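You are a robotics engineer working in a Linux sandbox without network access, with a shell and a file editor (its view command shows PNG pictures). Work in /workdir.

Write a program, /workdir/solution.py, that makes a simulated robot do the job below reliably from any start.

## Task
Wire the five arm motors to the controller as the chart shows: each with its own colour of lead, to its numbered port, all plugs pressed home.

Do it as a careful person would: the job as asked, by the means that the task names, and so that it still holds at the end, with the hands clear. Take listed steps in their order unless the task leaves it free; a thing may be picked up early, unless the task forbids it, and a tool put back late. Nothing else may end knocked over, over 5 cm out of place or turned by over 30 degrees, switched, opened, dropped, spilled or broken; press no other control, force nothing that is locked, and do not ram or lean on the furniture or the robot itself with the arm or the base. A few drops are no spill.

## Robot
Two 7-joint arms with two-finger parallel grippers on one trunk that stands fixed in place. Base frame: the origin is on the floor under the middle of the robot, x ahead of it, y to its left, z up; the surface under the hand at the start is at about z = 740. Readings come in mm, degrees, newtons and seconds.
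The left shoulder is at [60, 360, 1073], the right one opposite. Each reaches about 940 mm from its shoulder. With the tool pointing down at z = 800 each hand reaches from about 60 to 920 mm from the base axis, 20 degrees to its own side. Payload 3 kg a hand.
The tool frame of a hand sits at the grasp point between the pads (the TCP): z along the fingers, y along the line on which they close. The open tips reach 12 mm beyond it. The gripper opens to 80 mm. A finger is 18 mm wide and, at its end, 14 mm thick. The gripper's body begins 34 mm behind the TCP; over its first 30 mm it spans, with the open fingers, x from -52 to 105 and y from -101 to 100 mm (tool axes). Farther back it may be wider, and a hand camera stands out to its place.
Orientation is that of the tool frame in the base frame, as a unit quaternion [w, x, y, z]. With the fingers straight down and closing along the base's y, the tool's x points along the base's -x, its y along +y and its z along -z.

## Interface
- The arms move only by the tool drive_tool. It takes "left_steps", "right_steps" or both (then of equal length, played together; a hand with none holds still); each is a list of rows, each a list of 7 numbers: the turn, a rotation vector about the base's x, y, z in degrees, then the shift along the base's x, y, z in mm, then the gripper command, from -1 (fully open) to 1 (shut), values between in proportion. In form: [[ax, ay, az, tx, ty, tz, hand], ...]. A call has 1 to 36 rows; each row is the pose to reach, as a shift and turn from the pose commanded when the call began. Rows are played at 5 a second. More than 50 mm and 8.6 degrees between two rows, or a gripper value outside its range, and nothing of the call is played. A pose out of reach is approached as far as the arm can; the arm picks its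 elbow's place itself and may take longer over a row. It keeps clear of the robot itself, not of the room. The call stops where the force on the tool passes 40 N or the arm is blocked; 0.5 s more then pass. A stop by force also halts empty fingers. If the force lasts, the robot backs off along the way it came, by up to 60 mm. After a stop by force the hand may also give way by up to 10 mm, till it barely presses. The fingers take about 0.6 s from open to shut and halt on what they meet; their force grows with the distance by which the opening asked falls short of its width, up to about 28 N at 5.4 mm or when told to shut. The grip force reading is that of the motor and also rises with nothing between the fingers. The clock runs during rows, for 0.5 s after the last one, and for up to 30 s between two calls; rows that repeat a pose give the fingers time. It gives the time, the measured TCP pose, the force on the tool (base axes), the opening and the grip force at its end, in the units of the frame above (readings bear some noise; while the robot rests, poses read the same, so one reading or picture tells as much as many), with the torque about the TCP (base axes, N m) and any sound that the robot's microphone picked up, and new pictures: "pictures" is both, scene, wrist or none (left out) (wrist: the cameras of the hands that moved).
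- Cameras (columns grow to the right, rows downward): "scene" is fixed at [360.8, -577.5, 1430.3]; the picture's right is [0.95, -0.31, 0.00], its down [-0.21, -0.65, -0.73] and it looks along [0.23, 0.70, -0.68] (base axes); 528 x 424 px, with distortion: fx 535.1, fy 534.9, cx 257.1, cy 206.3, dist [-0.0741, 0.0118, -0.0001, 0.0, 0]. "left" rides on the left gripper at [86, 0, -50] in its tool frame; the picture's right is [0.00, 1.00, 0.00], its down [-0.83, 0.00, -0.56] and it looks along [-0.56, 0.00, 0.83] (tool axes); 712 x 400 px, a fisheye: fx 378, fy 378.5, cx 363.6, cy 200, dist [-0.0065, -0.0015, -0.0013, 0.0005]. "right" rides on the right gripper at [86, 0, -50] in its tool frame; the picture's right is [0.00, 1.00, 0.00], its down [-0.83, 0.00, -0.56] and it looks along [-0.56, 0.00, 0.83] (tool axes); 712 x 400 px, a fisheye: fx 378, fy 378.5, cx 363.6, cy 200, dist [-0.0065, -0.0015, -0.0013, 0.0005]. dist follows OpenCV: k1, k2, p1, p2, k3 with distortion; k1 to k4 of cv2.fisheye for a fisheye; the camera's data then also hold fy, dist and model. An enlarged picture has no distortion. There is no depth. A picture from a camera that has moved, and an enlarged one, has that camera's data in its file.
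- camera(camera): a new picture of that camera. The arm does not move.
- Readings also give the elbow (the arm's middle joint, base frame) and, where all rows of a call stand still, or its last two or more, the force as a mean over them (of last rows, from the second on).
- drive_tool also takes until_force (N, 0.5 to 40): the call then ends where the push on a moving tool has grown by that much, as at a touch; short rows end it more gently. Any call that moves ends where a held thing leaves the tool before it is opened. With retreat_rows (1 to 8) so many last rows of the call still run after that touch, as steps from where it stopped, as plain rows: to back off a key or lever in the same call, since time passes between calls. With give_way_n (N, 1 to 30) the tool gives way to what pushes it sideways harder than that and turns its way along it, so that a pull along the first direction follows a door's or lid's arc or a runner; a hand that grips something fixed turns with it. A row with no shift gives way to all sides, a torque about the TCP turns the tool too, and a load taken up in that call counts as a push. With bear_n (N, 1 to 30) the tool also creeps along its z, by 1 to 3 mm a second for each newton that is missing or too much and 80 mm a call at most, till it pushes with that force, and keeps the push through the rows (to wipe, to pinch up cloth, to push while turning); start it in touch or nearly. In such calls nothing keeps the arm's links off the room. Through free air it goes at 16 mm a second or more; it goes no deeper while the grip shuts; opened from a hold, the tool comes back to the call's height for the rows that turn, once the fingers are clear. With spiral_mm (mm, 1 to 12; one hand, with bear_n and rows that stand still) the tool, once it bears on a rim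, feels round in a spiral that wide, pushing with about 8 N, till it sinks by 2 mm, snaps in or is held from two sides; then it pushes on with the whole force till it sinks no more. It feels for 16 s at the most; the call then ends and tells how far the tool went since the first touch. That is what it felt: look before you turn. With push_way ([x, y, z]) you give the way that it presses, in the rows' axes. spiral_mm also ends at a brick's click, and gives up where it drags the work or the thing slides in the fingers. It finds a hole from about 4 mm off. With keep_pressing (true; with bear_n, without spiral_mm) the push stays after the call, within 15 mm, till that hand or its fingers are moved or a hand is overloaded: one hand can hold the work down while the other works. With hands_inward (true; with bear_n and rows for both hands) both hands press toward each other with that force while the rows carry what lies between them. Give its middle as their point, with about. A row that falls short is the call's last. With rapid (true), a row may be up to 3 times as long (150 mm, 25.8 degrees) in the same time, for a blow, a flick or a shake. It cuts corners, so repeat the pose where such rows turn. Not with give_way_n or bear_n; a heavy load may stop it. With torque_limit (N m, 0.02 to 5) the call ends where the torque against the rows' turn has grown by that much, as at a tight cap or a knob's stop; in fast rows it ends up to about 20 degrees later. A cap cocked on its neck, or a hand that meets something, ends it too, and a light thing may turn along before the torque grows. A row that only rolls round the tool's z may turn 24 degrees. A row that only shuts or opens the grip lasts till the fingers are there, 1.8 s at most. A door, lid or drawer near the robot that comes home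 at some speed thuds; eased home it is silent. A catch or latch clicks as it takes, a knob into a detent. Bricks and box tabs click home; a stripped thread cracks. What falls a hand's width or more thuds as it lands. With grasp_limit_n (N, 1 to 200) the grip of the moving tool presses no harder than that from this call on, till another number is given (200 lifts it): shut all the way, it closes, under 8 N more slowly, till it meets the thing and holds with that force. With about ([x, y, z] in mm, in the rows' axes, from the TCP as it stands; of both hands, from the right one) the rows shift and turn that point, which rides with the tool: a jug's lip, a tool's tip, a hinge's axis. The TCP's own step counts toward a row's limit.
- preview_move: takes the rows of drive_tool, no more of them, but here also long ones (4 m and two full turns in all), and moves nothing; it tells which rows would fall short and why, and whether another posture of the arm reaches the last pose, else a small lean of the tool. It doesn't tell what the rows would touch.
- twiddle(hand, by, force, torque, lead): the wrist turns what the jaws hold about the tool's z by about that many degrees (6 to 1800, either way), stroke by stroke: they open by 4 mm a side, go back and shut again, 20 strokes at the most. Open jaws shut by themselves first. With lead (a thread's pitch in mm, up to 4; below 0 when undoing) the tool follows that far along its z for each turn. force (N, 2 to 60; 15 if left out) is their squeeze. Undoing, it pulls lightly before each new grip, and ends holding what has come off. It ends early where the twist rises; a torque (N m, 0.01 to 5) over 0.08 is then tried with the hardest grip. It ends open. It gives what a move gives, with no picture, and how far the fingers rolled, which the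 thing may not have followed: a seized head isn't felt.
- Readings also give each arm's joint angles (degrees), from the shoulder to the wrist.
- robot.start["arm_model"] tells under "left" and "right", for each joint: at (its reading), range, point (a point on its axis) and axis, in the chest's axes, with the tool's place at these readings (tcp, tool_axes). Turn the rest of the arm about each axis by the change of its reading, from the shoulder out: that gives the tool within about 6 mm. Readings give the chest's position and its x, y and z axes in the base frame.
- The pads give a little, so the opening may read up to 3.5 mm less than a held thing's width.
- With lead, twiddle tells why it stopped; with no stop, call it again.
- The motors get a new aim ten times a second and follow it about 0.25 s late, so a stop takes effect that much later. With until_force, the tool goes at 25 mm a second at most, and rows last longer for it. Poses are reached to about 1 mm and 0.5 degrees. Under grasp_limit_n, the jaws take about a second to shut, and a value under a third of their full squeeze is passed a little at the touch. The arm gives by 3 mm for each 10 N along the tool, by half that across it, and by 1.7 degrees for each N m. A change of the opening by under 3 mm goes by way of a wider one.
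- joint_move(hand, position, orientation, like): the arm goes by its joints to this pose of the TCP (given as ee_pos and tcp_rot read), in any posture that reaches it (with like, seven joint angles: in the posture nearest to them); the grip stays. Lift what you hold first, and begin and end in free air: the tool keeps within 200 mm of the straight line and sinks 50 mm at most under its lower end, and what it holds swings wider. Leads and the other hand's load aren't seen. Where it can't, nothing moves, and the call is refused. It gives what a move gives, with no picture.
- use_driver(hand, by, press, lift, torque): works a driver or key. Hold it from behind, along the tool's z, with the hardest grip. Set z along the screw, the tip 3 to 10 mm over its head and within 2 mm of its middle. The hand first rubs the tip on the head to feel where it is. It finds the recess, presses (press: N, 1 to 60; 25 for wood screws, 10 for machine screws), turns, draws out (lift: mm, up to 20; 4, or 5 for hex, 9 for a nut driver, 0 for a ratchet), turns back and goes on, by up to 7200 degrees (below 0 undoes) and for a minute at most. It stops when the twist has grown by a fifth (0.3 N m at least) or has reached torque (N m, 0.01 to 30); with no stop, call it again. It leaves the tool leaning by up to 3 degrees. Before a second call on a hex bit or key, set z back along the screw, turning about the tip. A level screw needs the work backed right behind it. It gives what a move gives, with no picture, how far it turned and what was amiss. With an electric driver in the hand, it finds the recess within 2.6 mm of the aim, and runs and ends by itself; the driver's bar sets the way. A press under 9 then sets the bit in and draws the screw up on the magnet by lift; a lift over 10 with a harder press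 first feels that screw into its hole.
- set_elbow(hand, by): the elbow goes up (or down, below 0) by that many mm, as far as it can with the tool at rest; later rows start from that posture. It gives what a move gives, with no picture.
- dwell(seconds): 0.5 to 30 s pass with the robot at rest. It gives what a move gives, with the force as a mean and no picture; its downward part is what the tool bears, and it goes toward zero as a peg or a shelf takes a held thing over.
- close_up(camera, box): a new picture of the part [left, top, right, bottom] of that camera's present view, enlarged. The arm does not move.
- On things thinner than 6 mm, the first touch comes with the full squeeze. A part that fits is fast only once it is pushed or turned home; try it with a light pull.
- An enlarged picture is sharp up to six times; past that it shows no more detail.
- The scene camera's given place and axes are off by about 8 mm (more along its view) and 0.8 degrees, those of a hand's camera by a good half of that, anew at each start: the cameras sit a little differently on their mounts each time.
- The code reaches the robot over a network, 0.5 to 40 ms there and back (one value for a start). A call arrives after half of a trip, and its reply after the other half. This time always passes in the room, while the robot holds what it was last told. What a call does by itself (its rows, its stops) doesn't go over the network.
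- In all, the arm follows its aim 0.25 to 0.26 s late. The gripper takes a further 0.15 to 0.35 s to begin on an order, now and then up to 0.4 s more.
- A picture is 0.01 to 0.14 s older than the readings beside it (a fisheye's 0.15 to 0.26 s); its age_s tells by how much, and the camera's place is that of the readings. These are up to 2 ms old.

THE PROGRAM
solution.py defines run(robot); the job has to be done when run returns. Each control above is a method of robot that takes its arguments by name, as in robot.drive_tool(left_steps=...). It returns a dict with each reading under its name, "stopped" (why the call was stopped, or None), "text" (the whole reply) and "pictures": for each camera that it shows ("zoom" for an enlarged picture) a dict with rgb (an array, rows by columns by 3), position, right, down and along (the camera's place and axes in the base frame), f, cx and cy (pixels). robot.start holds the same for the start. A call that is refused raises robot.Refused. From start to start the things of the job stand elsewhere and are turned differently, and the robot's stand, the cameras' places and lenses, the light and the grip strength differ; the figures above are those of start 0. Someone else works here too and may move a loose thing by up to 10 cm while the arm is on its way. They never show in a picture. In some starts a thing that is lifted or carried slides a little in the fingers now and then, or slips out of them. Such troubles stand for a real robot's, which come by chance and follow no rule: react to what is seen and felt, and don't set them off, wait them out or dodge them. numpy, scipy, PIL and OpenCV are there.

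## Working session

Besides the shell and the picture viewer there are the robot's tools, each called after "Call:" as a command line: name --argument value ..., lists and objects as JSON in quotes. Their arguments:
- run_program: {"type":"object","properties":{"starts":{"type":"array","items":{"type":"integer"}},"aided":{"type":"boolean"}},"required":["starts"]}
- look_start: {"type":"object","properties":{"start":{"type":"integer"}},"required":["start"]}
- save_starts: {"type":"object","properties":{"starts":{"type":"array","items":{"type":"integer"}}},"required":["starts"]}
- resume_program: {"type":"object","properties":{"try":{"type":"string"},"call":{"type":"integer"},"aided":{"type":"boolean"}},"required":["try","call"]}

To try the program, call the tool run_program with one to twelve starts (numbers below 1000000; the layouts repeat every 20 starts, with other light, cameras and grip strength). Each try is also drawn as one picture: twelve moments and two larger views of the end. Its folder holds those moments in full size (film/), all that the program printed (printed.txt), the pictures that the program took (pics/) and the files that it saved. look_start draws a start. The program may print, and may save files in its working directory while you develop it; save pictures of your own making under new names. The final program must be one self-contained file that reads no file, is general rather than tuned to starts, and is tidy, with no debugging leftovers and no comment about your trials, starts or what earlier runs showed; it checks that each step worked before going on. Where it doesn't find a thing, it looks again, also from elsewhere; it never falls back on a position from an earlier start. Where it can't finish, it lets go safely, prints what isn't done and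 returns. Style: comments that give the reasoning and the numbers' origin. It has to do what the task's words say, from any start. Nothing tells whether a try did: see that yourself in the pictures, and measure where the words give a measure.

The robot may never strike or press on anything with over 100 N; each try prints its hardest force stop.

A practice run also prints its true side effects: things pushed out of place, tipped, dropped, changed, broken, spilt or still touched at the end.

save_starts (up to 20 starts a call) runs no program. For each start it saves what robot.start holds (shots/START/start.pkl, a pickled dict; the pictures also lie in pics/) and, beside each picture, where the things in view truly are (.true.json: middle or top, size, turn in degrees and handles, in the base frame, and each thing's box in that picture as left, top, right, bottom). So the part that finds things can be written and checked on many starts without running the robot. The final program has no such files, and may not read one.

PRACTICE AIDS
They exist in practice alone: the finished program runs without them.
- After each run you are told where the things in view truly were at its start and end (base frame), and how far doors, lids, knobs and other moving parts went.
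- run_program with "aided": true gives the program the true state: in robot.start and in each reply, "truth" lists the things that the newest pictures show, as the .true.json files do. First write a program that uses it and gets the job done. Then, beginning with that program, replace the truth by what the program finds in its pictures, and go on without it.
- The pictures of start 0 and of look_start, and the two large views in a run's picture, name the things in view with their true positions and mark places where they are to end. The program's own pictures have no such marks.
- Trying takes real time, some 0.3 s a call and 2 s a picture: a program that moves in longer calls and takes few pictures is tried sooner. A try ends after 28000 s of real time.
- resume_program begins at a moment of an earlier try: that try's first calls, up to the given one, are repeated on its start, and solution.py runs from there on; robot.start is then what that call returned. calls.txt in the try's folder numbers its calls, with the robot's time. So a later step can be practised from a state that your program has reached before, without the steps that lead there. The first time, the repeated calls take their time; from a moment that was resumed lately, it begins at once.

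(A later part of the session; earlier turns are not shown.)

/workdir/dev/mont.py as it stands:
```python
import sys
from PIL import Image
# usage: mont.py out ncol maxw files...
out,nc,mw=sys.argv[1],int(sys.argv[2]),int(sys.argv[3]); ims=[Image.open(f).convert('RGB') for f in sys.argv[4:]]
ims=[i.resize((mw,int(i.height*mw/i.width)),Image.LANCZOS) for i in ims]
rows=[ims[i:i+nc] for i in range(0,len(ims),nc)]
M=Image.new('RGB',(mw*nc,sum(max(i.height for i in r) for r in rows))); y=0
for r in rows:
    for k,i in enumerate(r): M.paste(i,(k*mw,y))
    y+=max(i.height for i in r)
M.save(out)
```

Call:
run_program --starts '[0]' --aided true

```text
start 0: the program crashed; ended at 20 s after 11 calls; force stops 0; side effects: red motor lead a is still touched; picture: runs/007_start0/film.png
truly, at the start (base frame, mm): red motor lead middle [683.0, 361.0, 743.0]; red plug middle [641.0, 288.0, 746.0], turned -14.0 degrees; red plug middle [684.0, 277.0, 746.0], turned -15.0 degrees; yellow motor lead middle [700.0, -257.0, 743.0]; yellow plug middle [644.0, -192.0, 746.0], turned 26.0 degrees; yellow plug middle [684.0, -173.0, 746.0], turned 26.0 degrees; green motor lead middle [502.0, 362.0, 743.0]; green plug middle [510.0, 278.0, 746.0], turned 21.0 degrees; green plug middle [551.0, 293.0, 746.0], turned 20.0 degrees; blue motor lead middle [529.0, -159.0, 743.0]; blue plug middle [465.0, -104.0, 746.0], turned 35.0 degrees; blue plug middle [501.0, -79.0, 746.0], turned 35.0 degrees; white motor lead middle [779.0, 315.0, 743.0]; white plug middle [777.0, 230.0, 746.0], turned 14.0 degrees; white plug middle [820.0, 241.0, 746.0], turned 14.0 degrees; wiring chart middle [859.0, -21.0, 873.0], turned -90.0 degrees
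truly, at the end (base frame, mm): red motor lead middle [412.0, 18.0, 1015.0]; red plug middle [419.0, -46.0, 1113.0], turned 0.0 degrees; red plug middle [431.0, 17.0, 877.0], turned 153.0 degrees; yellow motor lead middle [700.0, -257.0, 743.0]; yellow plug middle [644.0, -192.0, 746.0], turned 26.0 degrees; yellow plug middle [684.0, -173.0, 746.0], turned 26.0 degrees; green motor lead middle [502.0, 362.0, 743.0]; green plug middle [510.0, 278.0, 746.0], turned 21.0 degrees; green plug middle [551.0, 293.0, 746.0], turned 20.0 degrees; blue motor lead middle [529.0, -159.0, 743.0]; blue plug middle [465.0, -104.0, 746.0], turned 35.0 degrees; blue plug middle [501.0, -79.0, 746.0], turned 35.0 degrees; white motor lead middle [779.0, 315.0, 743.0]; white plug middle [777.0, 230.0, 746.0], turned 14.0 degrees; white plug middle [820.0, 241.0, 746.0], turned 14.0 degrees; wiring chart middle [859.0, -21.0, 873.0], turned -90.0 degrees
pick l t 10.4 [642.6, 293.1, 753.1] e [ 0.6 -0.7  0.1] F [-0.3, 0.1, -0.2] w 16.1 27.9 q [ -3  38   9 116 -13  26 -88]
up l t 17.7 [419.0, -40.7, 1119.6] e [-1.  -0.7 -0.4] F [0.3, -0.3, 0.1] w 16.1 27.7 q [ 11  -4  36 116   3  68 -44]
look r t 19.6 [419.4, -47.4, 890.3] e [-0.6 -2.4  0.3] F [-0.1, -0.7, -0.3] w 49.8 0.1 q [  46   25  -28  146  112   96 -165]
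Traceback (most recent call last):
  File "solution.py", line 105, in run
    take_hanging(b, M, col, np.array([420, 45, 890.]))
    ~~~~~~~~~~~~^^^^^^^^^^^^^^^^^^^^^^^^^^^^^^^^^^^^^^
  File "solution.py", line 72, in take_hanging
    o = b.plugs(col, r); r = b.r.dwell(seconds=.5)
  File "solution.py", line 54, in plugs
    print('   plugs', r['time_s'], [(list(map(int, a)), b, c) for a, b, c in o]); return o
                      ~^^^^^^^^^^
KeyError: 'time_s'
```

```bash
cd /workdir; sed -i "s/print('   plugs', r\['time_s'\]/print('   plugs', r.get('time_s')/" dev/base2.py; cat dev/base2.py dev/e6.py > solution.py
```

```text
(no output)
```

Call:
run_program --starts '[0]' --aided true

```text
start 0: the program crashed; ended at 76 s after 70 calls; force stops 0; side effects: red motor lead a is still touched; red motor lead b is still touched; picture: runs/008_start0/film.png
truly, at the start (base frame, mm): red motor lead middle [683.0, 361.0, 743.0]; red plug middle [641.0, 288.0, 746.0], turned -14.0 degrees; red plug middle [684.0, 277.0, 746.0], turned -15.0 degrees; yellow motor lead middle [700.0, -257.0, 743.0]; yellow plug middle [644.0, -192.0, 746.0], turned 26.0 degrees; yellow plug middle [684.0, -173.0, 746.0], turned 26.0 degrees; green motor lead middle [502.0, 362.0, 743.0]; green plug middle [510.0, 278.0, 746.0], turned 21.0 degrees; green plug middle [551.0, 293.0, 746.0], turned 20.0 degrees; blue motor lead middle [529.0, -159.0, 743.0]; blue plug middle [465.0, -104.0, 746.0], turned 35.0 degrees; blue plug middle [501.0, -79.0, 746.0], turned 35.0 degrees; white motor lead middle [779.0, 315.0, 743.0]; white plug middle [777.0, 230.0, 746.0], turned 14.0 degrees; white plug middle [820.0, 241.0, 746.0], turned 14.0 degrees; wiring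 chart middle [859.0, -21.0, 873.0], turned -90.0 degrees
truly, at the end (base frame, mm): red motor lead middle [424.0, 0.0, 1012.0]; red plug middle [439.0, 1.0, 879.0], turned -60.0 degrees; red plug middle [422.0, -42.0, 1056.0], turned -180.0 degrees; yellow motor lead middle [700.0, -257.0, 743.0]; yellow plug middle [644.0, -192.0, 746.0], turned 26.0 degrees; yellow plug middle [684.0, -173.0, 746.0], turned 26.0 degrees; green motor lead middle [502.0, 362.0, 743.0]; green plug middle [510.0, 278.0, 746.0], turned 21.0 degrees; green plug middle [551.0, 293.0, 746.0], turned 20.0 degrees; blue motor lead middle [529.0, -159.0, 743.0]; blue plug middle [465.0, -104.0, 746.0], turned 35.0 degrees; blue plug middle [501.0, -79.0, 746.0], turned 35.0 degrees; white motor lead middle [779.0, 315.0, 743.0]; white plug middle [777.0, 230.0, 746.0], turned 14.0 degrees; white plug middle [820.0, 241.0, 746.0], turned 14.0 degrees; wiring chart middle [859.0, -21.0, 873.0], turned -90.0 degrees
878], 153.0, 7)]
   plugs 26.8 [([419, -46, 1113], 0.0, 90), ([431, 19, 878], 153.0, 7)]
   plugs None [([419, -46, 1113], 0.0, 90), ([431, 19, 878], 153.0, 7)]
took r t 37.0 [430.4, 17.5, 870.1] e [-0.1 -0.4  0.1] F [0.1, 0.3, 0.1] w 16.4 27.6 q [  53   25  -15  149  156   86 -171]
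   plugs None [([419, -46, 1113], 0.0, 90), ([431, 18, 879], 153.0, 2)]
   plugs None [([492, 101, 785], -58.0, 39), ([420, 5, 955], -180.0, 37)]
pre l t 46.9 [419.6, 53.9, 1024.1] e [0.5 0.5 1. ] F [0.2, 0.3, 0.1] w 34.2 0.0 q [ 24 -16  12 148  55  39 -97]
   plugs None [([463, 27, 766], -55.0, 26), ([420, 5, 956], -180.0, 37)]
at l t 51.9 [419.3, 13.9, 967.2] e [-0.2  0.3  1.3] F [-0.7, -0.7, 0.8] w 34.2 0.1 q [  27   -4   14  145   64   29 -104]
both l t 53.1 [419.4, 13.9, 967.2] e [-0.1  0.3  1.3] F [0.2, 0.0, 0.3] w 16.4 28.1 q [  27   -4   14  145   64   29 -104]
 r t 53.1 [419.6, -0.6, 949.1] e [-0.4 -0.6 -0.9] F [-0.5, 0.3, -0.4] w 16.4 27.6 q [  56    1  -19  144   98   41 -137]
   plugs None [([437, 60, 760], -50.0, 20), ([420, 5, 955], -180.0, 37)]
look r t 60.2 [419.4, -36.2, 889.6] e [-0.6 -1.2 -0.4] F [-0.1, -0.9, 0.1] w 50.5 0.0 q [  43   24  -23  146  113   94 -166]
   plugs None [([440, 1, 878], -62.0, 20), ([422, -42, 1056], -180.0, 2)]
   plugs 61.2 [([440, 1, 878], -62.0, 20), ([422, -42, 1056], -180.0, 2)]
   plugs 62.2 [([440, 1, 878], -62.0, 20), ([422, -42, 1056], -180.0, 2)]
   plugs 63.3 [([440, 1, 878], -62.0, 20), ([422, -42, 1056], -180.0, 2)]
   plugs 64.3 [([440, 1, 878], -62.0, 20), ([422, -42, 1056], -180.0, 2)]
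   plugs 65.3 [([440, 1, 878], -62.0, 20), ([422, -42, 1056], -180.0, 2)]
   plugs 66.3 [([440, 1, 878], -62.0, 20), ([422, -42, 1056], -180.0, 2)]
   plugs 67.3 [([440, 1, 878], -62.0, 20), ([422, -42, 1056], -180.0, 2)]
   plugs None [([440, 1, 878], -62.0, 20), ([422, -42, 1056], -180.0, 2)]
took r t 76.2 [439.0, -1.0, 869.6] e [-0.1 -0.5  0. ] F [-0.2, 0.4, 0.7] w 20.2 27.4 q [  48   24  -12  150  157   86 -173]
   plugs None [([439, 1, 879], -60.0, 17), ([422, -42, 1056], -180.0, 2)]
Traceback (most recent call last):
  File "solution.py", line 114, in run
    wait = np.r_[port - 165 * heading(25), 880]
                 ~~~~~^~~~~~~~~~~~~~~~~~~
ValueError: operands could not be broadcast together with shapes (2,) (3,)
```

```bash
cd /workdir; cut -c1-200 runs/008_start0/printed.txt | head -24; ls runs/008_start0/pics/*.png; python dev/mont.py m.png 4 450 $(ls runs/008_start0/pics/*.png | tail -n +4)
```

```text
pick l t 10.4 [642.3, 293.1, 752.5] e [ 0.7 -1.1  0.2] F [-0.3, 0.1, -0.2] w 16.1 27.9 q [ -3  38   9 116 -13  26 -89]
up l t 17.7 [418.3, -40.5, 1119.6] e [-1.7 -0.5 -0.4] F [0.2, -0.3, 0.2] w 16.1 27.7 q [ 11  -4  36 116   3  68 -44]
look r t 19.6 [418.9, -47.3, 889.8] e [-1.1 -2.3 -0.2] F [-0.2, 0.1, -0.7] w 50.0 0.1 q [  46   25  -28  146  113   97 -165]
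   plugs None [([419, -46, 1113], 0.0, 90), ([431, 19, 878], 153.0, 7)]
   plugs 20.7 [([419, -46, 1113], 0.0, 90), ([431, 19, 878], 153.0, 7)]
   plugs 21.7 [([419, -46, 1113], 0.0, 90), ([431, 19, 878], 153.0, 7)]
   plugs 22.7 [([419, -46, 1113], 0.0, 90), ([431, 19, 878], 153.0, 7)]
   plugs 23.7 [([419, -46, 1113], 0.0, 90), ([431, 19, 878], 153.0, 7)]
   plugs 24.8 [([419, -46, 1113], 0.0, 90), ([431, 19, 878], 153.0, 7)]
   plugs 25.8 [([419, -46, 1113], 0.0, 90), ([431, 19, 878], 153.0, 7)]
   plugs 26.8 [([419, -46, 1113], 0.0, 90), ([431, 19, 878], 153.0, 7)]
   plugs None [([419, -46, 1113], 0.0, 90), ([431, 19, 878], 153.0, 7)]
took r t 37.0 [430.4, 17.5, 870.1] e [-0.1 -0.4  0.1] F [0.1, 0.3, 0.1] w 16.4 27.6 q [  53   25  -15  149  156   86 -171]
   plugs None [([419, -46, 1113], 0.0, 90), ([431, 18, 879], 153.0, 2)]
   plugs None [([492, 101, 785], -58.0, 39), ([420, 5, 955], -180.0, 37)]
pre l t 46.9 [419.6, 53.9, 1024.1] e [0.5 0.5 1. ] F [0.2, 0.3, 0.1] w 34.2 0.0 q [ 24 -16  12 148  55  39 -97]
   plugs None [([463, 27, 766], -55.0, 26), ([420, 5, 956], -180.0, 37)]
at l t 51.9 [419.3, 13.9, 967.2] e [-0.2  0.3  1.3] F [-0.7, -0.7, 0.8] w 34.2 0.1 q [  27   -4   14  145   64   29 -104]
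both l t 53.1 [419.4, 13.9, 967.2] e [-0.1  0.3  1.3] F [0.2, 0.0, 0.3] w 16.4 28.1 q [  27   -4   14  145   64   29 -104]
 r t 53.1 [419.6, -0.6, 949.1] e [-0.4 -0.6 -0.9] F [-0.5, 0.3, -0.4] w 16.4 27.6 q [  56    1  -19  144   98   41 -137]
   plugs None [([437, 60, 760], -50.0, 20), ([420, 5, 955], -180.0, 37)]
look r t 60.2 [419.4, -36.2, 889.6] e [-0.6 -1.2 -0.4] F [-0.1, -0.9, 0.1] w 50.5 0.0 q [  43   24  -23  146  113   94 -166]
   plugs None [([440, 1, 878], -62.0, 20), ([422, -42, 1056], -180.0, 2)]
   plugs 61.2 [([440, 1, 878], -62.0, 20), ([422, -42, 1056], -180.0, 2)]
runs/008_start0/pics/000_left.png
runs/008_start0/pics/000_right.png
runs/008_start0/pics/000_scene.png
runs/008_start0/pics/014_right.png
runs/008_start0/pics/024_zoom.png
runs/008_start0/pics/028_zoom.png
runs/008_start0/pics/036_zoom.png
runs/008_start0/pics/038_scene.png
runs/008_start0/pics/041_scene.png
runs/008_start0/pics/045_zoom.png
runs/008_start0/pics/046_scene.png
runs/008_start0/pics/052_scene.png
runs/008_start0/pics/055_zoom.png
runs/008_start0/pics/056_zoom.png
runs/008_start0/pics/060_right.png
runs/008_start0/pics/070_zoom.png
runs/008_start0/pics/073_zoom.png
runs/008_start0/pics/080_zoom.png
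runs/008_start0/pics/081_scene.png
```

View /workdir/m.png

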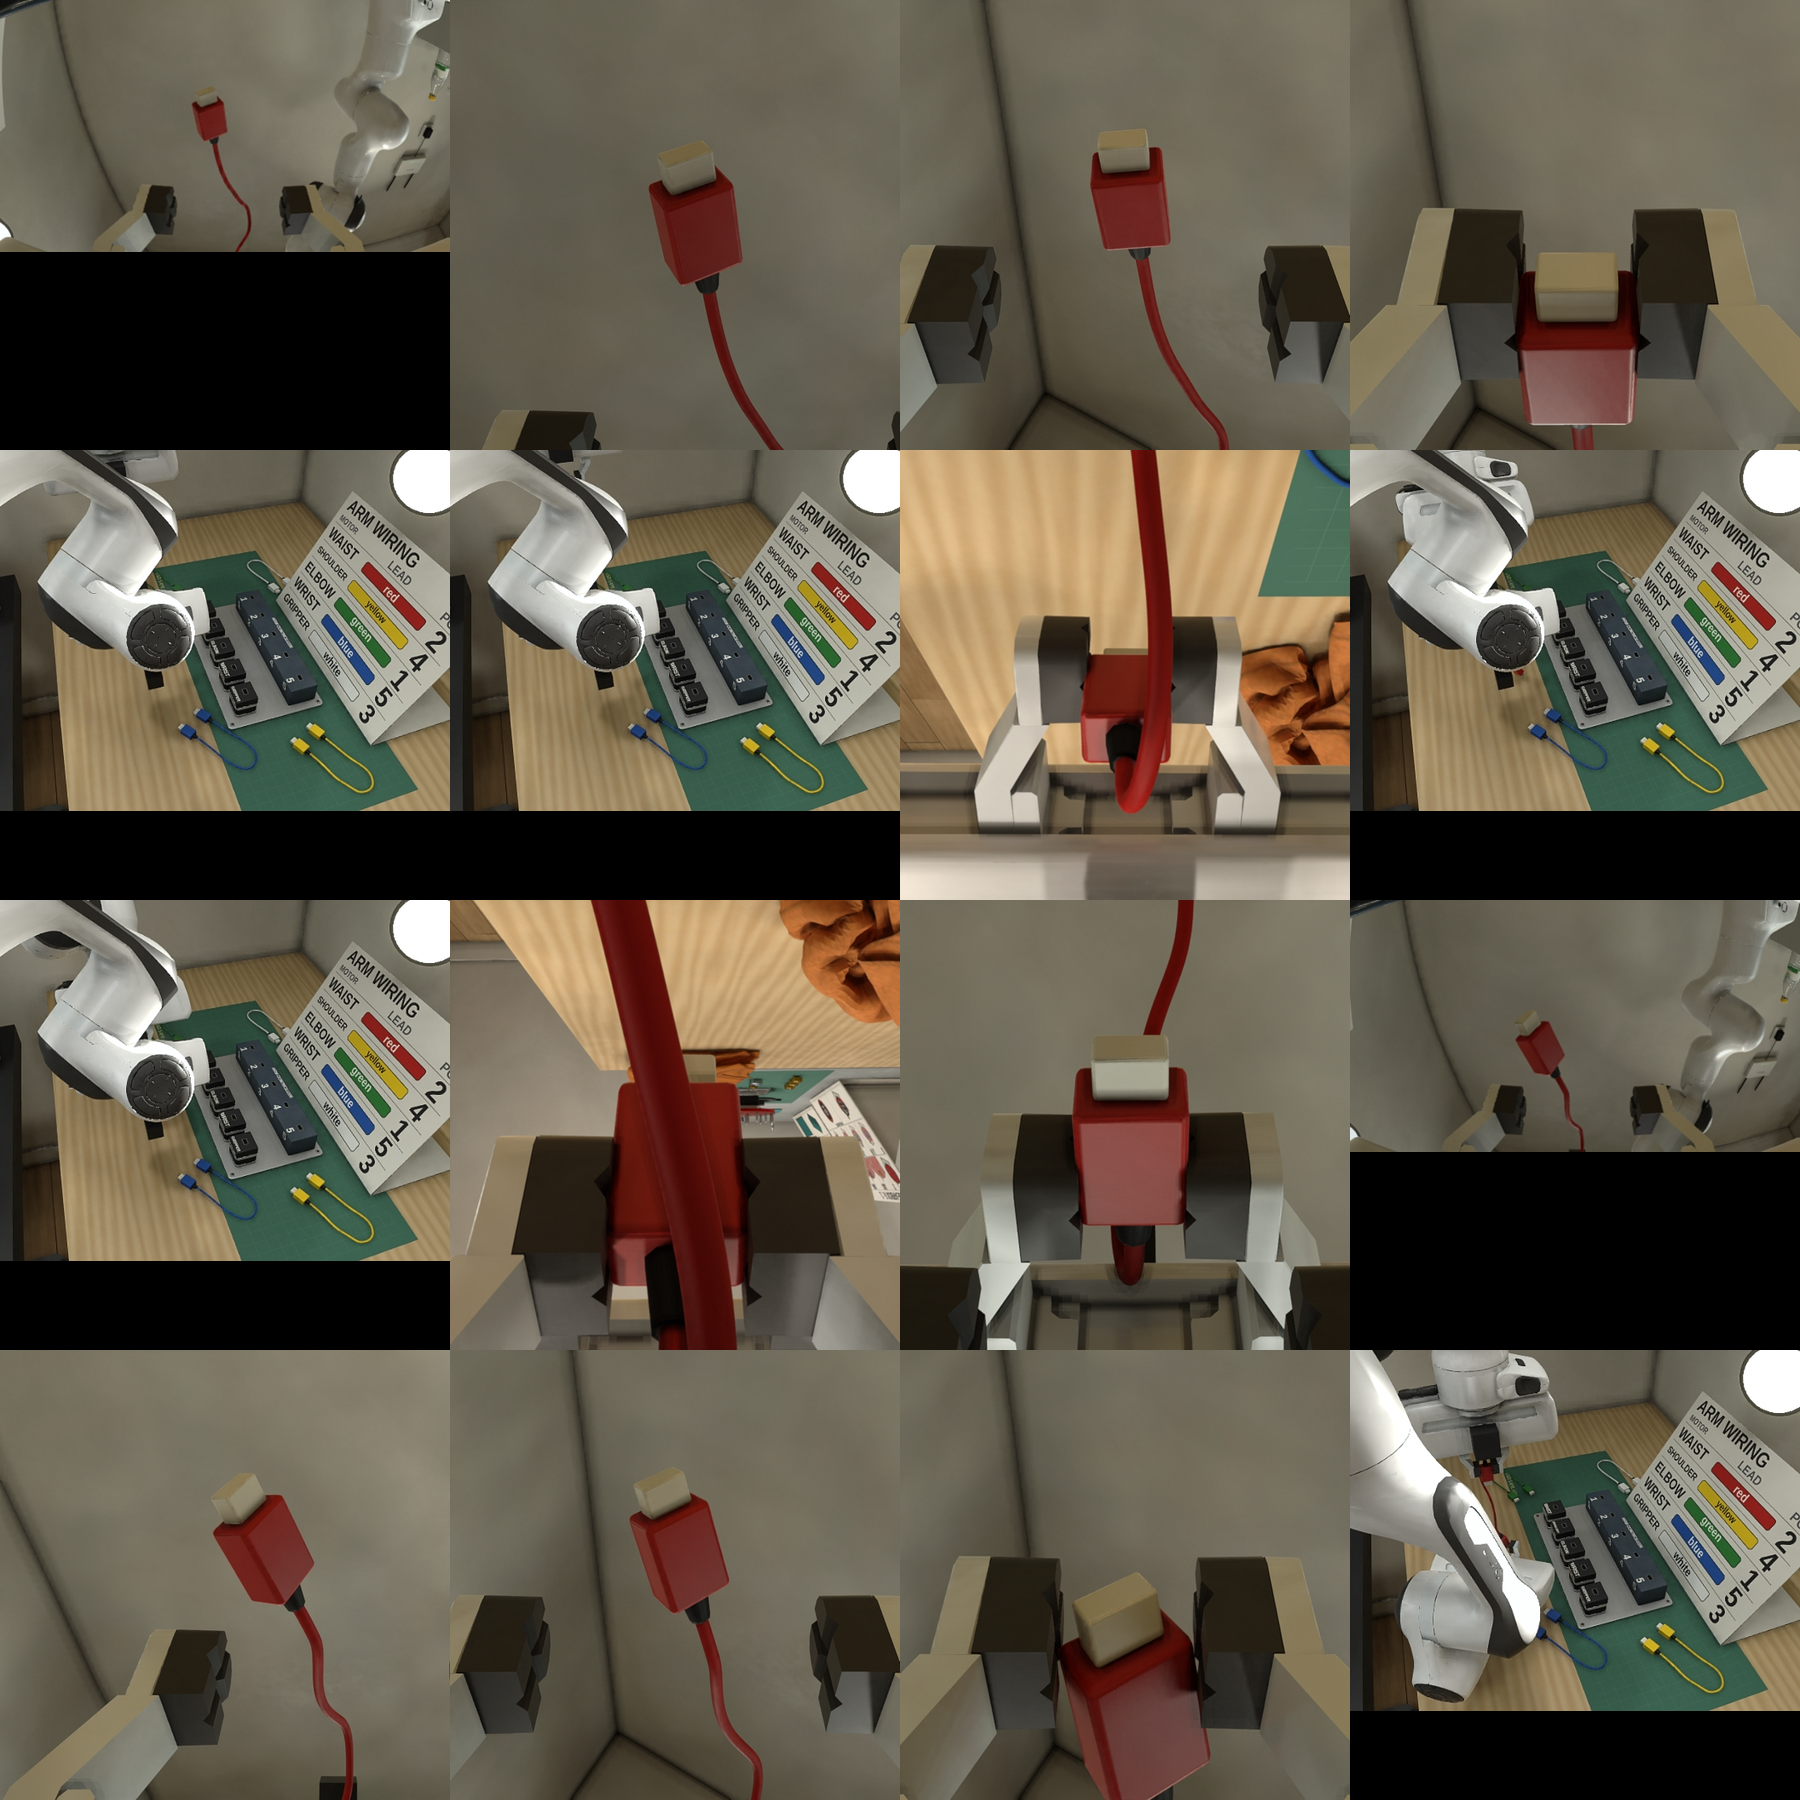

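```bash
cd /workdir; cat dev/e4.py; cat dev/t2.py; cat dev/t.py; cat runs/008_start0/pics/024_zoom.json; cat runs/008_start0/pics/014_right.json; cat runs/008_start0/calls.txt | cut -c1-110 | sed -n 20,45p
```

```text
CAM = np.array([86, 0, -50.]); Z = np.array([0, 0, 1.])
def grasp_R(a, th):
    t = np.radians(th)
    z = -np.cos(t) * Z + np.sin(t) * a; x = -(np.cos(t) * a + np.sin(t) * Z)
    return np.column_stack([x, np.cross(z, x), z])
def run(robot):
    b = Bot(robot); C, M = 'left', 'right'
    R2 = rz(90) @ ry(-46) @ DOWN
    b.move(M, np.array([540, -130, 860]) - R2 @ CAM, R2); b.show(M)
    yaw = np.radians(-14); a = np.array([np.sin(yaw), -np.cos(yaw), 0])
    R = grasp_R(a, 30)
    c = np.array([641, 288, 746.]) - 4 * a
    g = c - 6 * a + [0, 0, 9]
    b.move(C, g + [0, 0, 120], R, grip=opening(30)); b.show(C)
    b.move(C, g + [0, 0, 10], R); b.show(C)
    b.move(C, g - [0, 0, 4], R, step=2, until_force=3); b.show(C)
    b.move(C, b.pose(C)[0] + [0, 0, .7]); b.show(C)
    b.move(C, grip=1, hold=2); b.show(C)
    b.move(C, g + [0, 0, 280], R, step=20); b.show(C)
    b.save('a', robot.camera(camera=C))
    wall = 580.7 - 23.5; y = 163.7
    b.move(C, [400, y, 1030], DOWN, step=20); b.show(C)
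    b.move(C, [440, y, 880], DOWN, step=20); b.show(C)
    b.move(C, [wall - 30, y, 797], DOWN, step=20); b.show(C)
    b.plugs('red', M)
    b.save('b', robot.close_up(camera=M, box=[280, 130, 440, 290]))
    b.move(C, hold=3, grasp_limit_n=5); b.show(C)
    for x, z in [(-22, 797), (-17, 800), (-12, 804), (-8, 804), (-5, 804), (-3, 804), (-1, 804)]:
        b.move(C, [wall + x, y, z], step=1.5, hold=2); b.show(C); b.plugs('red', M)
    b.save('c', robot.close_up(camera=M, box=[280, 130, 440, 290]))
    b.move(C, hold=3, grasp_limit_n=200); b.show(C)
    b.move(C, [wall - 40, y, 830], step=10); b.show(C)
    b.save('d', robot.camera(camera=C))
    b.move(C, [wall - 40, y, 1010], step=20); b.show(C); b.plugs('red', M)
    b.save('e', robot.camera(camera=C))
    b.save('f', robot.camera(camera=M))
exec(open('dev/base.py').read())
from scipy.optimize import least_squares
for run in ['004_start0','004_start20']:
 V,obs=pickle.load(open(f'dev/obs_{run}.pkl','rb'))
 for i,c in enumerate(V): c['i']=i//4
 for mode in ['cam','tcp','camf','tcpf','freef','camfz','camfZ']:
  def fix(c,d,e,k):
    c=dict(c); p,R=c['tcp']; W=Rot.from_rotvec(R@d[3:],degrees=True).as_matrix()
    c['position']=(c['position'] if 'tcp' not in mode else p+R@[86,0,-50])+R@d[:3]+e
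    if mode[-1] in 'fzZ':
        c['f']*=1+k/100
        if 'fy' in c: c['fy']*=1+k/100
    for k in('right','down','along'): c[k]=W@c[k]
    return c
  sel=[o for o in obs if (mode[-1]!='z' or 'model' not in o[0]) and (mode[-1]!='Z' or 'model' in o[0])]
  def f(x,sel):
    r=[]; E=x[22:].reshape(8,3)
    for c,k,uv,m in sel:
        S=np.array([x[0],x[1],790])+rz(x[2])@[109*(k//5),62*(2-k%5),0]
        cc=fix(c,x[6:12] if c['hand']=='left' else x[12:18],E[c['i']],x[20] if c['hand']=='left' else x[21]); off=0 if 'model' in c else x[18:20]
        r+=list((project(cc,S)+off-uv)/c['f']*np.linalg.norm(S-c['position']))
    return np.r_[r,x[3:6],x[6:18]*np.tile([.02]*3+[.2]*3,2)*.3,x[18:22]*.01,x[22:]*(.1 if 'free' in mode else 100)]
  x0=np.r_[581,40,np.zeros(20+24)]
  s=least_squares(f,x0,args=(sel,),loss='soft_l1',f_scale=.15)
  r=abs(s.fun[:2*len(sel)]); print(mode,s.x[:3],s.x[6:12],s.x[12:18],s.x[18:22], np.percentile(r,[50,90,100]))
  if 'free' in mode: print(s.x[22:].reshape(8,3).T)
 print([(c['f'],c['fy'],c['dist']*1000) for c in V[::16]])
exec(open('dev/base.py').read()); exec(open('dev/kin.py').read())
S=pickle.load(open('shots/0/start.pkl','rb')); K=Chain(S,'left')
for q in ([-52,61,67,137,-139,58,110],[96,49,-69,123,-63,-8,118],[-102.5,-44.7,128.5,143,-4.8,-29.7,51.4]):
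    p,R,P,A=K.fk(np.array(q,float)); print(p,R[:,2],'elbow',P[3],'wrist',P[5])
rng=np.random.default_rng(0)
for lean in (35,50):
 for tp in ([570,-160,812],[570,-20,812],[570,120,812],[620,-20,812]):
  sols=[]
  for i in range(250):
    q=K.ik(np.array(tp,float),ry(-lean)@DOWN,rng.uniform(K.lo,K.hi))
    if q is not None:
        P=K.fk(q)[2]; sols.append((np.minimum(q-K.lo,K.hi-q).min(),q,P[3],P[5]))
  print(lean,tp,len(sols)); seen=[]
  for m,q,e,w in sorted(sols,key=lambda s:-s[0]):
    if e[2]<950 or q[1]<0 or any(np.linalg.norm(e-x)<130 for x in seen): continue
    seen.append(e); print('   ',round(m),q.round().astype(int),e.round(),w.round())
{"position": [418.4, -98.4, 802.9], "right": [-1.0, -0.0014, 0.0017], "down": [0.0022, -0.5631, 0.8263], "along": [-0.0002, 0.8263, 0.5631], "f": 990.5, "cx": 472.0, "cy": 388.8, "age_s": 0.162}{"position": [418.4, -98.2, 802.8], "right": [-1.0, -0.0015, 0.002], "down": [0.0025, -0.5635, 0.8261], "along": [-0.0002, 0.8261, 0.5635], "f": 378.0, "cx": 363.6, "cy": 200.0, "fy": 378.5, "dist": [-0.0065, -0.0015, -0.0013, 0.0005], "model": "fisheye", "age_s": 0.165}20 27.8 s close_up
21 29.8 s drive_tool
22 30.6 s drive_tool
23 30.7 s close_up
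24 32.4 s drive_tool
25 33.2 s drive_tool
26 33.9 s drive_tool
27 34.6 s drive_tool
28 35.4 s drive_tool
29 37.0 s drive_tool
30 37.0 s close_up
31 39.8 s drive_tool
32 39.8 s camera
33 41.0 s drive_tool
34 42.5 s drive_tool
35 42.5 s camera
36 44.6 s drive_tool
37 46.2 s drive_tool
38 46.9 s drive_tool
39 46.9 s close_up
40 47.0 s camera
41 50.5 s drive_tool
42 51.2 s drive_tool
43 51.9 s drive_tool
44 53.1 s drive_tool
45 53.1 s camera
```

```bash
cd /workdir; python dev/t2.py; cat dev/e3.py; cat dev/t3.py | head -50; python - <<'EOF'
import pickle,numpy as np
np.set_printoptions(precision=2,suppress=True)
for r in ('0','20'):
    V=pickle.load(open(f'/workdir/runs/004_start{r}/views.pkl','rb'))
    for c in V[::4]:
        p,R=c['tcp']; M=np.array([c['right'],c['down'],c['along']]).T
        print(r,c['hand'],np.array(c['position'])-p-R@[86,0,-50], (R.T@M).ravel())
EOF
```

```text
cam [580.7   39.73  -0.06] [-2.33  0.79  0.49 -0.1  -0.01 -0.18] [ 0.89  1.5  -8.72  0.04 -0.22  0.04] [1.64 1.4  0.   0.  ] [0.06 0.16 0.47]
tcp [581.    40.39  -0.12] [-2.18  1.18  0.43 -0.06 -0.05 -0.1 ] [ 1.04  1.52 -7.97 -0.05 -0.2   0.09] [ 1.67  1.43 -0.   -0.  ] [0.07 0.22 0.43]
camf [580.7   39.73  -0.06] [-2.35  0.78  0.52 -0.1  -0.   -0.18] [ 0.8   1.52 -8.62  0.05 -0.21  0.04] [ 1.65  1.4  -0.02 -0.06] [0.06 0.16 0.44]
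tcpf [581.    40.39  -0.12] [-2.2   1.18  0.45 -0.06 -0.04 -0.1 ] [ 0.68  1.64 -7.55 -0.02 -0.18  0.11] [ 1.67  1.43 -0.01 -0.24] [0.07 0.22 0.42]
freef [580.65  39.78  -0.12] [-2.29  0.95  0.44 -0.09 -0.01 -0.11] [ 0.9   1.15 -8.37 -0.1  -0.23  0.08] [ 1.64  1.42  0.03 -0.03] [0.04 0.12 0.25]
[[-0.03  0.06 -0.02 -0.07  0.11 -0.26  0.08  0.02]
 [ 0.05 -0.03 -0.06 -0.08 -0.13  0.19  0.15 -0.08]
 [ 0.09 -0.13 -0.1   0.13 -0.42  0.14  0.06  0.3 ]]
camfz [580.76  39.67   0.01] [-2.36  0.48  0.81 -0.05  0.09 -0.22] [ 0.  0.  0.  0. -0. -0.] [ 0.03 -0.74 -0.15 -0.  ] [0.03 0.07 0.12]
camfZ [580.71  39.75  -0.1 ] [-2.47  0.89  0.57 -0.09  0.   -0.14] [ 0.79  1.58 -8.55  0.04 -0.22  0.07] [-0.   -0.   -0.04 -0.09] [0.08 0.18 0.45]
[(378.0, 378.5, array([-6.5, -1.5, -1.3,  0.5])), (378.0, 378.5, array([-6.5, -1.5, -1.3,  0.5]))]
cam [580.71  39.77  -0.19] [-1.37  8.06 -1.96 -0.35  0.03 -0.13] [-9.55  4.29  9.84 -0.3  -0.39  0.51] [ 1.63  0.96 -0.   -0.  ] [0.13 0.42 0.72]
tcp [580.74  40.33  -0.06] [-1.37  8.02 -2.42 -0.32  0.07 -0.25] [-9.72  4.34 10.08 -0.2  -0.28  0.42] [ 1.81  1.13  0.   -0.  ] [0.15 0.46 0.83]
camf [580.7   39.77  -0.18] [-1.57  8.   -1.71 -0.36  0.04 -0.15] [-9.17  4.2   9.4  -0.32 -0.41  0.49] [ 1.71  0.97 -0.16  0.29] [0.13 0.41 0.7 ]
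tcpf [580.74  40.32  -0.05] [-1.73  7.87 -1.91 -0.36  0.08 -0.28] [-9.84  4.37 10.22 -0.19 -0.28  0.41] [ 1.91  1.13 -0.29 -0.09] [0.15 0.46 0.79]
freef [580.61  39.63  -0.02] [-1.37  7.65 -1.77 -0.34  0.06 -0.32] [-9.81  3.78  9.23 -0.34 -0.24  0.32] [ 1.57  1.08 -0.1   0.14] [0.06 0.18 0.46]
[[ 0.09 -0.56  0.21 -0.2   0.29 -0.27  0.11 -0.01]
 [-0.09 -0.28 -0.3   0.23 -0.08  0.07  0.14  0.2 ]
 [ 0.    0.01 -0.31  0.42 -0.   -0.04  0.09  0.02]]
camfz [580.69  39.74  -0.17] [-1.    8.   -2.15 -0.27  0.07 -0.13] [-8.52  4.07  9.1  -0.3  -0.42  0.52] [ 0.48 -0.56  0.24  0.68] [0.11 0.32 0.81]
camfZ [580.76  39.8   -0.23] [-2.42  7.12 -0.87 -0.64  0.07 -0.19] [-8.98  4.18  8.84 -0.33 -0.38  0.52] [-0.    0.   -0.8   0.47] [0.15 0.45 0.85]
[(378.0, 378.5, array([-6.5, -1.5, -1.3,  0.5])), (378.0, 378.5, array([-6.5, -1.5, -1.3,  0.5]))]
CAM = np.array([86, 0, -50.])
def box_at(c, P, half):
    u, v = project(c, P); return [int(u - half), int(v - half), int(u + half), int(v + half)]
def run(robot):
    b = Bot(robot); out = []
    for h, sg in (('left', 1), ('right', -1)):
        k = 0
        for yaw, tilt, tgt, dist in [(0, 0, (632, 33 + sg * 60, 790), 230), (0, 20, (610, 33 + sg * 90, 790), 170), (-sg * 70, 10, (632, 33 + sg * 60, 790), 190), (sg * 60, 10, (632, 33 + sg * 30, 790), 190)]:
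            R = rz(yaw) @ ry(tilt) @ DOWN
            along = R @ np.array([-0.56, 0, 0.83])
            b.move(h, np.array(tgt) - dist * along - R @ CAM, R, hold=2); b.show(h)
            r = b.save(f'{h}{k}', robot.camera(camera=h)); c = r['pictures'][h]; c['tcp'] = b.pose(h); c['hand'] = h; out.append(c)
            for dy in (-90, 0, 90):
                bx = box_at(c, np.array([632, tgt[1] + dy * 0.7, 790]), 130)
                bx = [max(0, bx[0]), max(0, bx[1]), min(712, bx[2]), min(400, bx[3])]
                z = robot.close_up(camera=h, box=bx)['pictures']['zoom']; z['tcp'] = b.pose(h); z['hand'] = h; out.append(z)
            k += 1
        b.move(h, [520, sg * 330, 1050], DOWN)
    pickle.dump(out, open('views.pkl', 'wb'))
exec(open('dev/base.py').read())
V=pickle.load(open('runs/004_start0/views.pkl','rb'))
def ortho(c,z,x0,x1,y0,y1,res):
    X,Y=np.meshgrid(np.arange(x1,x0,-res),np.arange(y1,y0,-res),indexing='ij')
    uv=project(c,np.stack([X,Y,0*X+z],-1)).astype(np.float32)
    return cv2.remap(c['rgb'],uv[...,0],uv[...,1],cv2.INTER_CUBIC)
c=dict(V[4]); c['position']=c['position']+c['tcp'][1]@[-2.3,.8,.5]
ims=[]
for z in (790,744):
    im=ortho(c,z,580.7-60,580.7+160,39.7-60,39.7+190,.25)
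    for x in range(-60,161,10):
        cv2.line(im,(0,int((160-x)*4)),(1000 if x%50==0 else 20,int((160-x)*4)),(255,255,0),1); cv2.putText(im,str(x),(22,int((160-x)*4)),0,.4,(255,255,0))
    for y in range(-60,191,10):
        cv2.line(im,(int((190-y)*4),0),(int((190-y)*4),880 if y%50==0 else 20),(255,255,0),1); cv2.putText(im,str(y),(int((190-y)*4),32),0,.4,(255,255,0))
    ims.append(im)
cv2.imwrite('m.png',np.hstack(ims)[...,::-1])
ims=[]
for i in (0,3,13,14):
    s=pickle.load(open(f'shots/{i}/start.pkl','rb'))
    im=ortho(s['pictures']['scene'],740,200,1100,-600,700,2.6)
    for x in range(200,1100,100): cv2.putText(im,'-'+str(x),(0,int((1100-x)/2.6)+4),0,.4,(255,0,255))
    for y in range(-600,700,200): cv2.putText(im,'|'+str(y),(int((700-y)/2.6),340),0,.4,(255,0,255))
    ims.append(im)
cv2.imwrite('m2.png',np.hstack(ims)[...,::-1])
0 left [-0.5 -0.7  0.3] [ 0.   -0.83 -0.56  1.    0.    0.   -0.   -0.56  0.83]
0 left [-0.38 -0.32  0.14] [ 0.   -0.83 -0.56  1.   -0.    0.   -0.   -0.56  0.83]
0 left [-0.19 -0.56  0.27] [ 0.   -0.83 -0.56  1.    0.   -0.    0.   -0.56  0.83]
0 left [-0.34 -0.53  0.02] [-0.   -0.83 -0.56  1.   -0.   -0.   -0.   -0.56  0.83]
0 right [-0.6 -0.6 -0.4] [ 0.   -0.83 -0.56  1.    0.    0.   -0.   -0.56  0.83]
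0 right [-0.44 -0.6  -0.44] [ 0.   -0.83 -0.56  1.    0.    0.   -0.   -0.56  0.83]
0 right [-0.74 -0.66 -0.77] [ 0.   -0.83 -0.56  1.    0.    0.    0.   -0.56  0.83]
0 right [-0.39 -0.08 -0.87] [ 0.   -0.83 -0.56  1.    0.   -0.    0.   -0.56  0.83]
20 left [-0.1 -0.7  0.4] [ 0.   -0.83 -0.56  1.    0.    0.    0.   -0.56  0.83]
20 left [ 0.16 -0.42  0.21] [ 0.   -0.83 -0.56  1.    0.   -0.    0.   -0.56  0.83]
20 left [ 0.17 -0.48  0.38] [ 0.   -0.83 -0.56  1.    0.   -0.    0.   -0.56  0.83]
20 left [ 0.2  -0.39  0.11] [ 0.   -0.83 -0.56  1.    0.    0.    0.   -0.56  0.83]
20 right [-0.6 -1.  -0.4] [ 0.   -0.83 -0.56  1.    0.    0.    0.   -0.56  0.83]
20 right [-0.18 -0.72 -0.41] [ 0.   -0.83 -0.56  1.    0.   -0.    0.   -0.56  0.83]
20 right [-0.27 -0.77 -0.67] [ 0.   -0.83 -0.56  1.   -0.    0.   -0.   -0.56  0.83]
20 right [-0.08 -0.6  -0.55] [ 0.   -0.83 -0.56  1.    0.   -0.    0.   -0.56  0.83]
```

```bash
cd /workdir; python - <<'EOF'
import json,numpy as np,glob
for i in range(20):
    T={}
    for f in glob.glob(f'shots/{i}/pics/*.true.json'):
        for t in json.load(open(f))['things']: T[(t['name'],tuple(t['centre']))]=t
    ch=[t for t in T.values() if 'chart' in t['name']][0]
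    s=f"{i:2d} ch({ch['centre'][0]:.0f},{ch['centre'][1]:.0f},{ch['yaw']:.0f})"
    for col in ('white','yellow','red','green','blue'):
        P=sorted([t for t in T.values() if t['name']==col+' plug'],key=lambda t:t['centre'][0])
        if not P: s+=' none'; continue
        t=P[0]; c=t['centre']; d=np.hypot(c[0]-60,c[1]-(360 if c[1]>0 else -360))
        s+=f" {col[0]}({c[0]:.0f},{c[1]:.0f},{t['yaw']:.0f})"+(f"d{d:.0f}" if col=='white' else '')
    print(s,[ (t['name'],t['centre'][:2]) for t in T.values() if not any(k in t['name'] for k in('plug','lead','chart'))])
EOF
cat runs/008_start0/pics/070_zoom.true.json 2>/dev/null | head -c 900; python -c "
import pickle,glob
r=pickle.load(open(sorted(glob.glob('/workdir/runs/008_start0/*hangz.pkl'))[-1],'rb')); print([t for t in r['truth'] if 'red' in t['name']])"
```

```text
 0 ch(859,-21,-90) w(777,230,14)d729 y(644,-192,26) r(641,288,-14) g(510,278,21) b(465,-104,35) []
 1 ch(860,-145,-96) w(729,219,-9)d684 y(658,-202,-28) r(640,211,24) g(483,189,-31) b(478,-196,19) []
 2 ch(888,-86,-78) w(819,188,24)d778 y(651,-205,-10) r(632,251,-21) g(488,242,5) b(433,-136,34) []
[{'name': 'red motor lead', 'centre': [423.0, 0.0, 1011.0], 'corners': [[416.0, 20.0, 1008.0], [422.0, -41.0, 1078.0], [422.0, -41.0, 1078.0], [418.0, 20.0, 996.0]], 'top_z': 1096.0}, {'name': 'red plug', 'centre': [440.0, 1.0, 878.0], 'size': [17.0, 12.0, 32.0], 'yaw': -62.0, 'tilt': 20, 'foot_top_z': [860.0, 896.0]}, {'name': 'red plug', 'centre': [422.0, -42.0, 1056.0], 'size': [17.0, 12.0, 32.0], 'yaw': -180.0, 'tilt': 2, 'foot_top_z': [1039.0, 1072.0]}]Traceback (most recent call last):
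  File "<stdin>", line 6, in <module>
IndexError: list index out of range
```

```bash
cd /workdir; python - <<'EOF'
import json,numpy as np,glob
for i in range(20):
    T={}
    for f in glob.glob(f'shots/{i}/pics/*.true.json'):
        for t in json.load(open(f))['things']: T[(t['name'],tuple(t['centre']))]=t
    ch=[t for t in T.values() if 'chart' in t['name']]
    s=f"{i:2d} "+(f"ch({ch[0]['centre'][0]:.0f},{ch[0]['centre'][1]:.0f},{ch[0]['yaw']:.0f})" if ch else 'ch?')
    for col in ('white','yellow','red','green','blue'):
        P=sorted([t for t in T.values() if t['name']==col+' plug'],key=lambda t:t['centre'][0])
        if not P: s+=' none'; continue
        t=P[0]; c=t['centre']; d=np.hypot(c[0]-60,c[1]-(360 if c[1]>0 else -360))
        s+=f" {col[0]}({c[0]:.0f},{c[1]:.0f},{t['yaw']:.0f})"+(f"d{d:.0f}" if col=='white' else '')
    print(s)
EOF
python dev/mont.py m.png 4 480 $(for i in 3 4 6 9 11 13 14 17; do echo shots/$i/pics/000_left.png; done) $(for i in 3 4 6 9 11 13 14 17; do echo shots/$i/pics/000_right.png; done)
```

```text
 0 ch(859,-21,-90) w(777,230,14)d729 y(644,-192,26) r(641,288,-14) g(510,278,21) b(465,-104,35)
 1 ch(860,-145,-96) w(729,219,-9)d684 y(658,-202,-28) r(640,211,24) g(483,189,-31) b(478,-196,19)
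 2 ch(888,-86,-78) w(819,188,24)d778 y(651,-205,-10) r(632,251,-21) g(488,242,5) b(433,-136,34)
 3 ch? w(865,133,3)d836 y(756,-251,-20) r(676,186,-16) g(540,178,6) b(507,-203,-32)
 4 ch(857,-96,-98) w(765,165,9)d731 y(652,-238,8) r(632,189,-4) g(522,221,-8) b(462,-196,-17)
 5 ch? w(753,177,-29)d717 y(672,-169,14) r(630,262,-19) g(455,208,4) b(541,-187,10)
 6 ch? w(710,206,2)d668 y(654,-318,24) r(632,182,24) g(542,158,-8) b(560,-275,9)
 7 ch? w(749,150,-22)d720 y(687,-192,5) r(641,232,-24) g(549,238,9) b(462,-185,18)
 8 ch(927,-127,-92) w(788,188,23)d748 y(725,-278,1) r(687,168,-10) g(466,62,-13) b(518,-204,16)
 9 ch(914,-24,-90) w(762,249,-22)d711 y(700,-160,12) r(639,230,-3) g(427,208,-21) b(434,-61,-3)
10 ch(871,-111,-89) w(761,143,19)d734 y(689,-282,-16) r(622,126,-6) g(434,8,37) b(521,-254,14)
11 ch? w(812,229,-4)d763 y(704,-236,-13) r(686,224,-2) g(522,205,-12) b(608,-238,14)
12 ch? w(787,175,-17)d750 y(727,-251,-25) r(684,180,-3) g(553,164,22) b(518,-157,6)
13 ch(866,-66,-81) w(675,243,-18)d626 y(641,-166,15) r(650,296,1) g(525,245,28) b(500,-182,21)
14 ch? w(709,214,-30)d665 y(663,-298,-39) r(630,137,17) g(429,75,-30) b(516,-226,-38)
15 ch? w(752,239,14)d702 y(699,-186,31) r(623,290,-5) g(515,271,-23) b(528,-190,6)
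16 ch(881,-57,-103) w(773,212,5)d728 y(657,-155,6) r(622,265,17) g(523,275,3) b(508,-120,-34)
17 ch? w(792,206,22)d748 y(767,-181,1) r(678,280,17) g(496,129,6) b(484,-44,-11)
18 ch? w(768,262,-17)d715 y(771,-180,-29) r(682,272,8) g(478,230,-17) b(642,-162,-11)
19 ch? w(715,268,-8)d661 y(692,-152,-31) r(634,254,7) g(476,127,19) b(538,-176,32)
```

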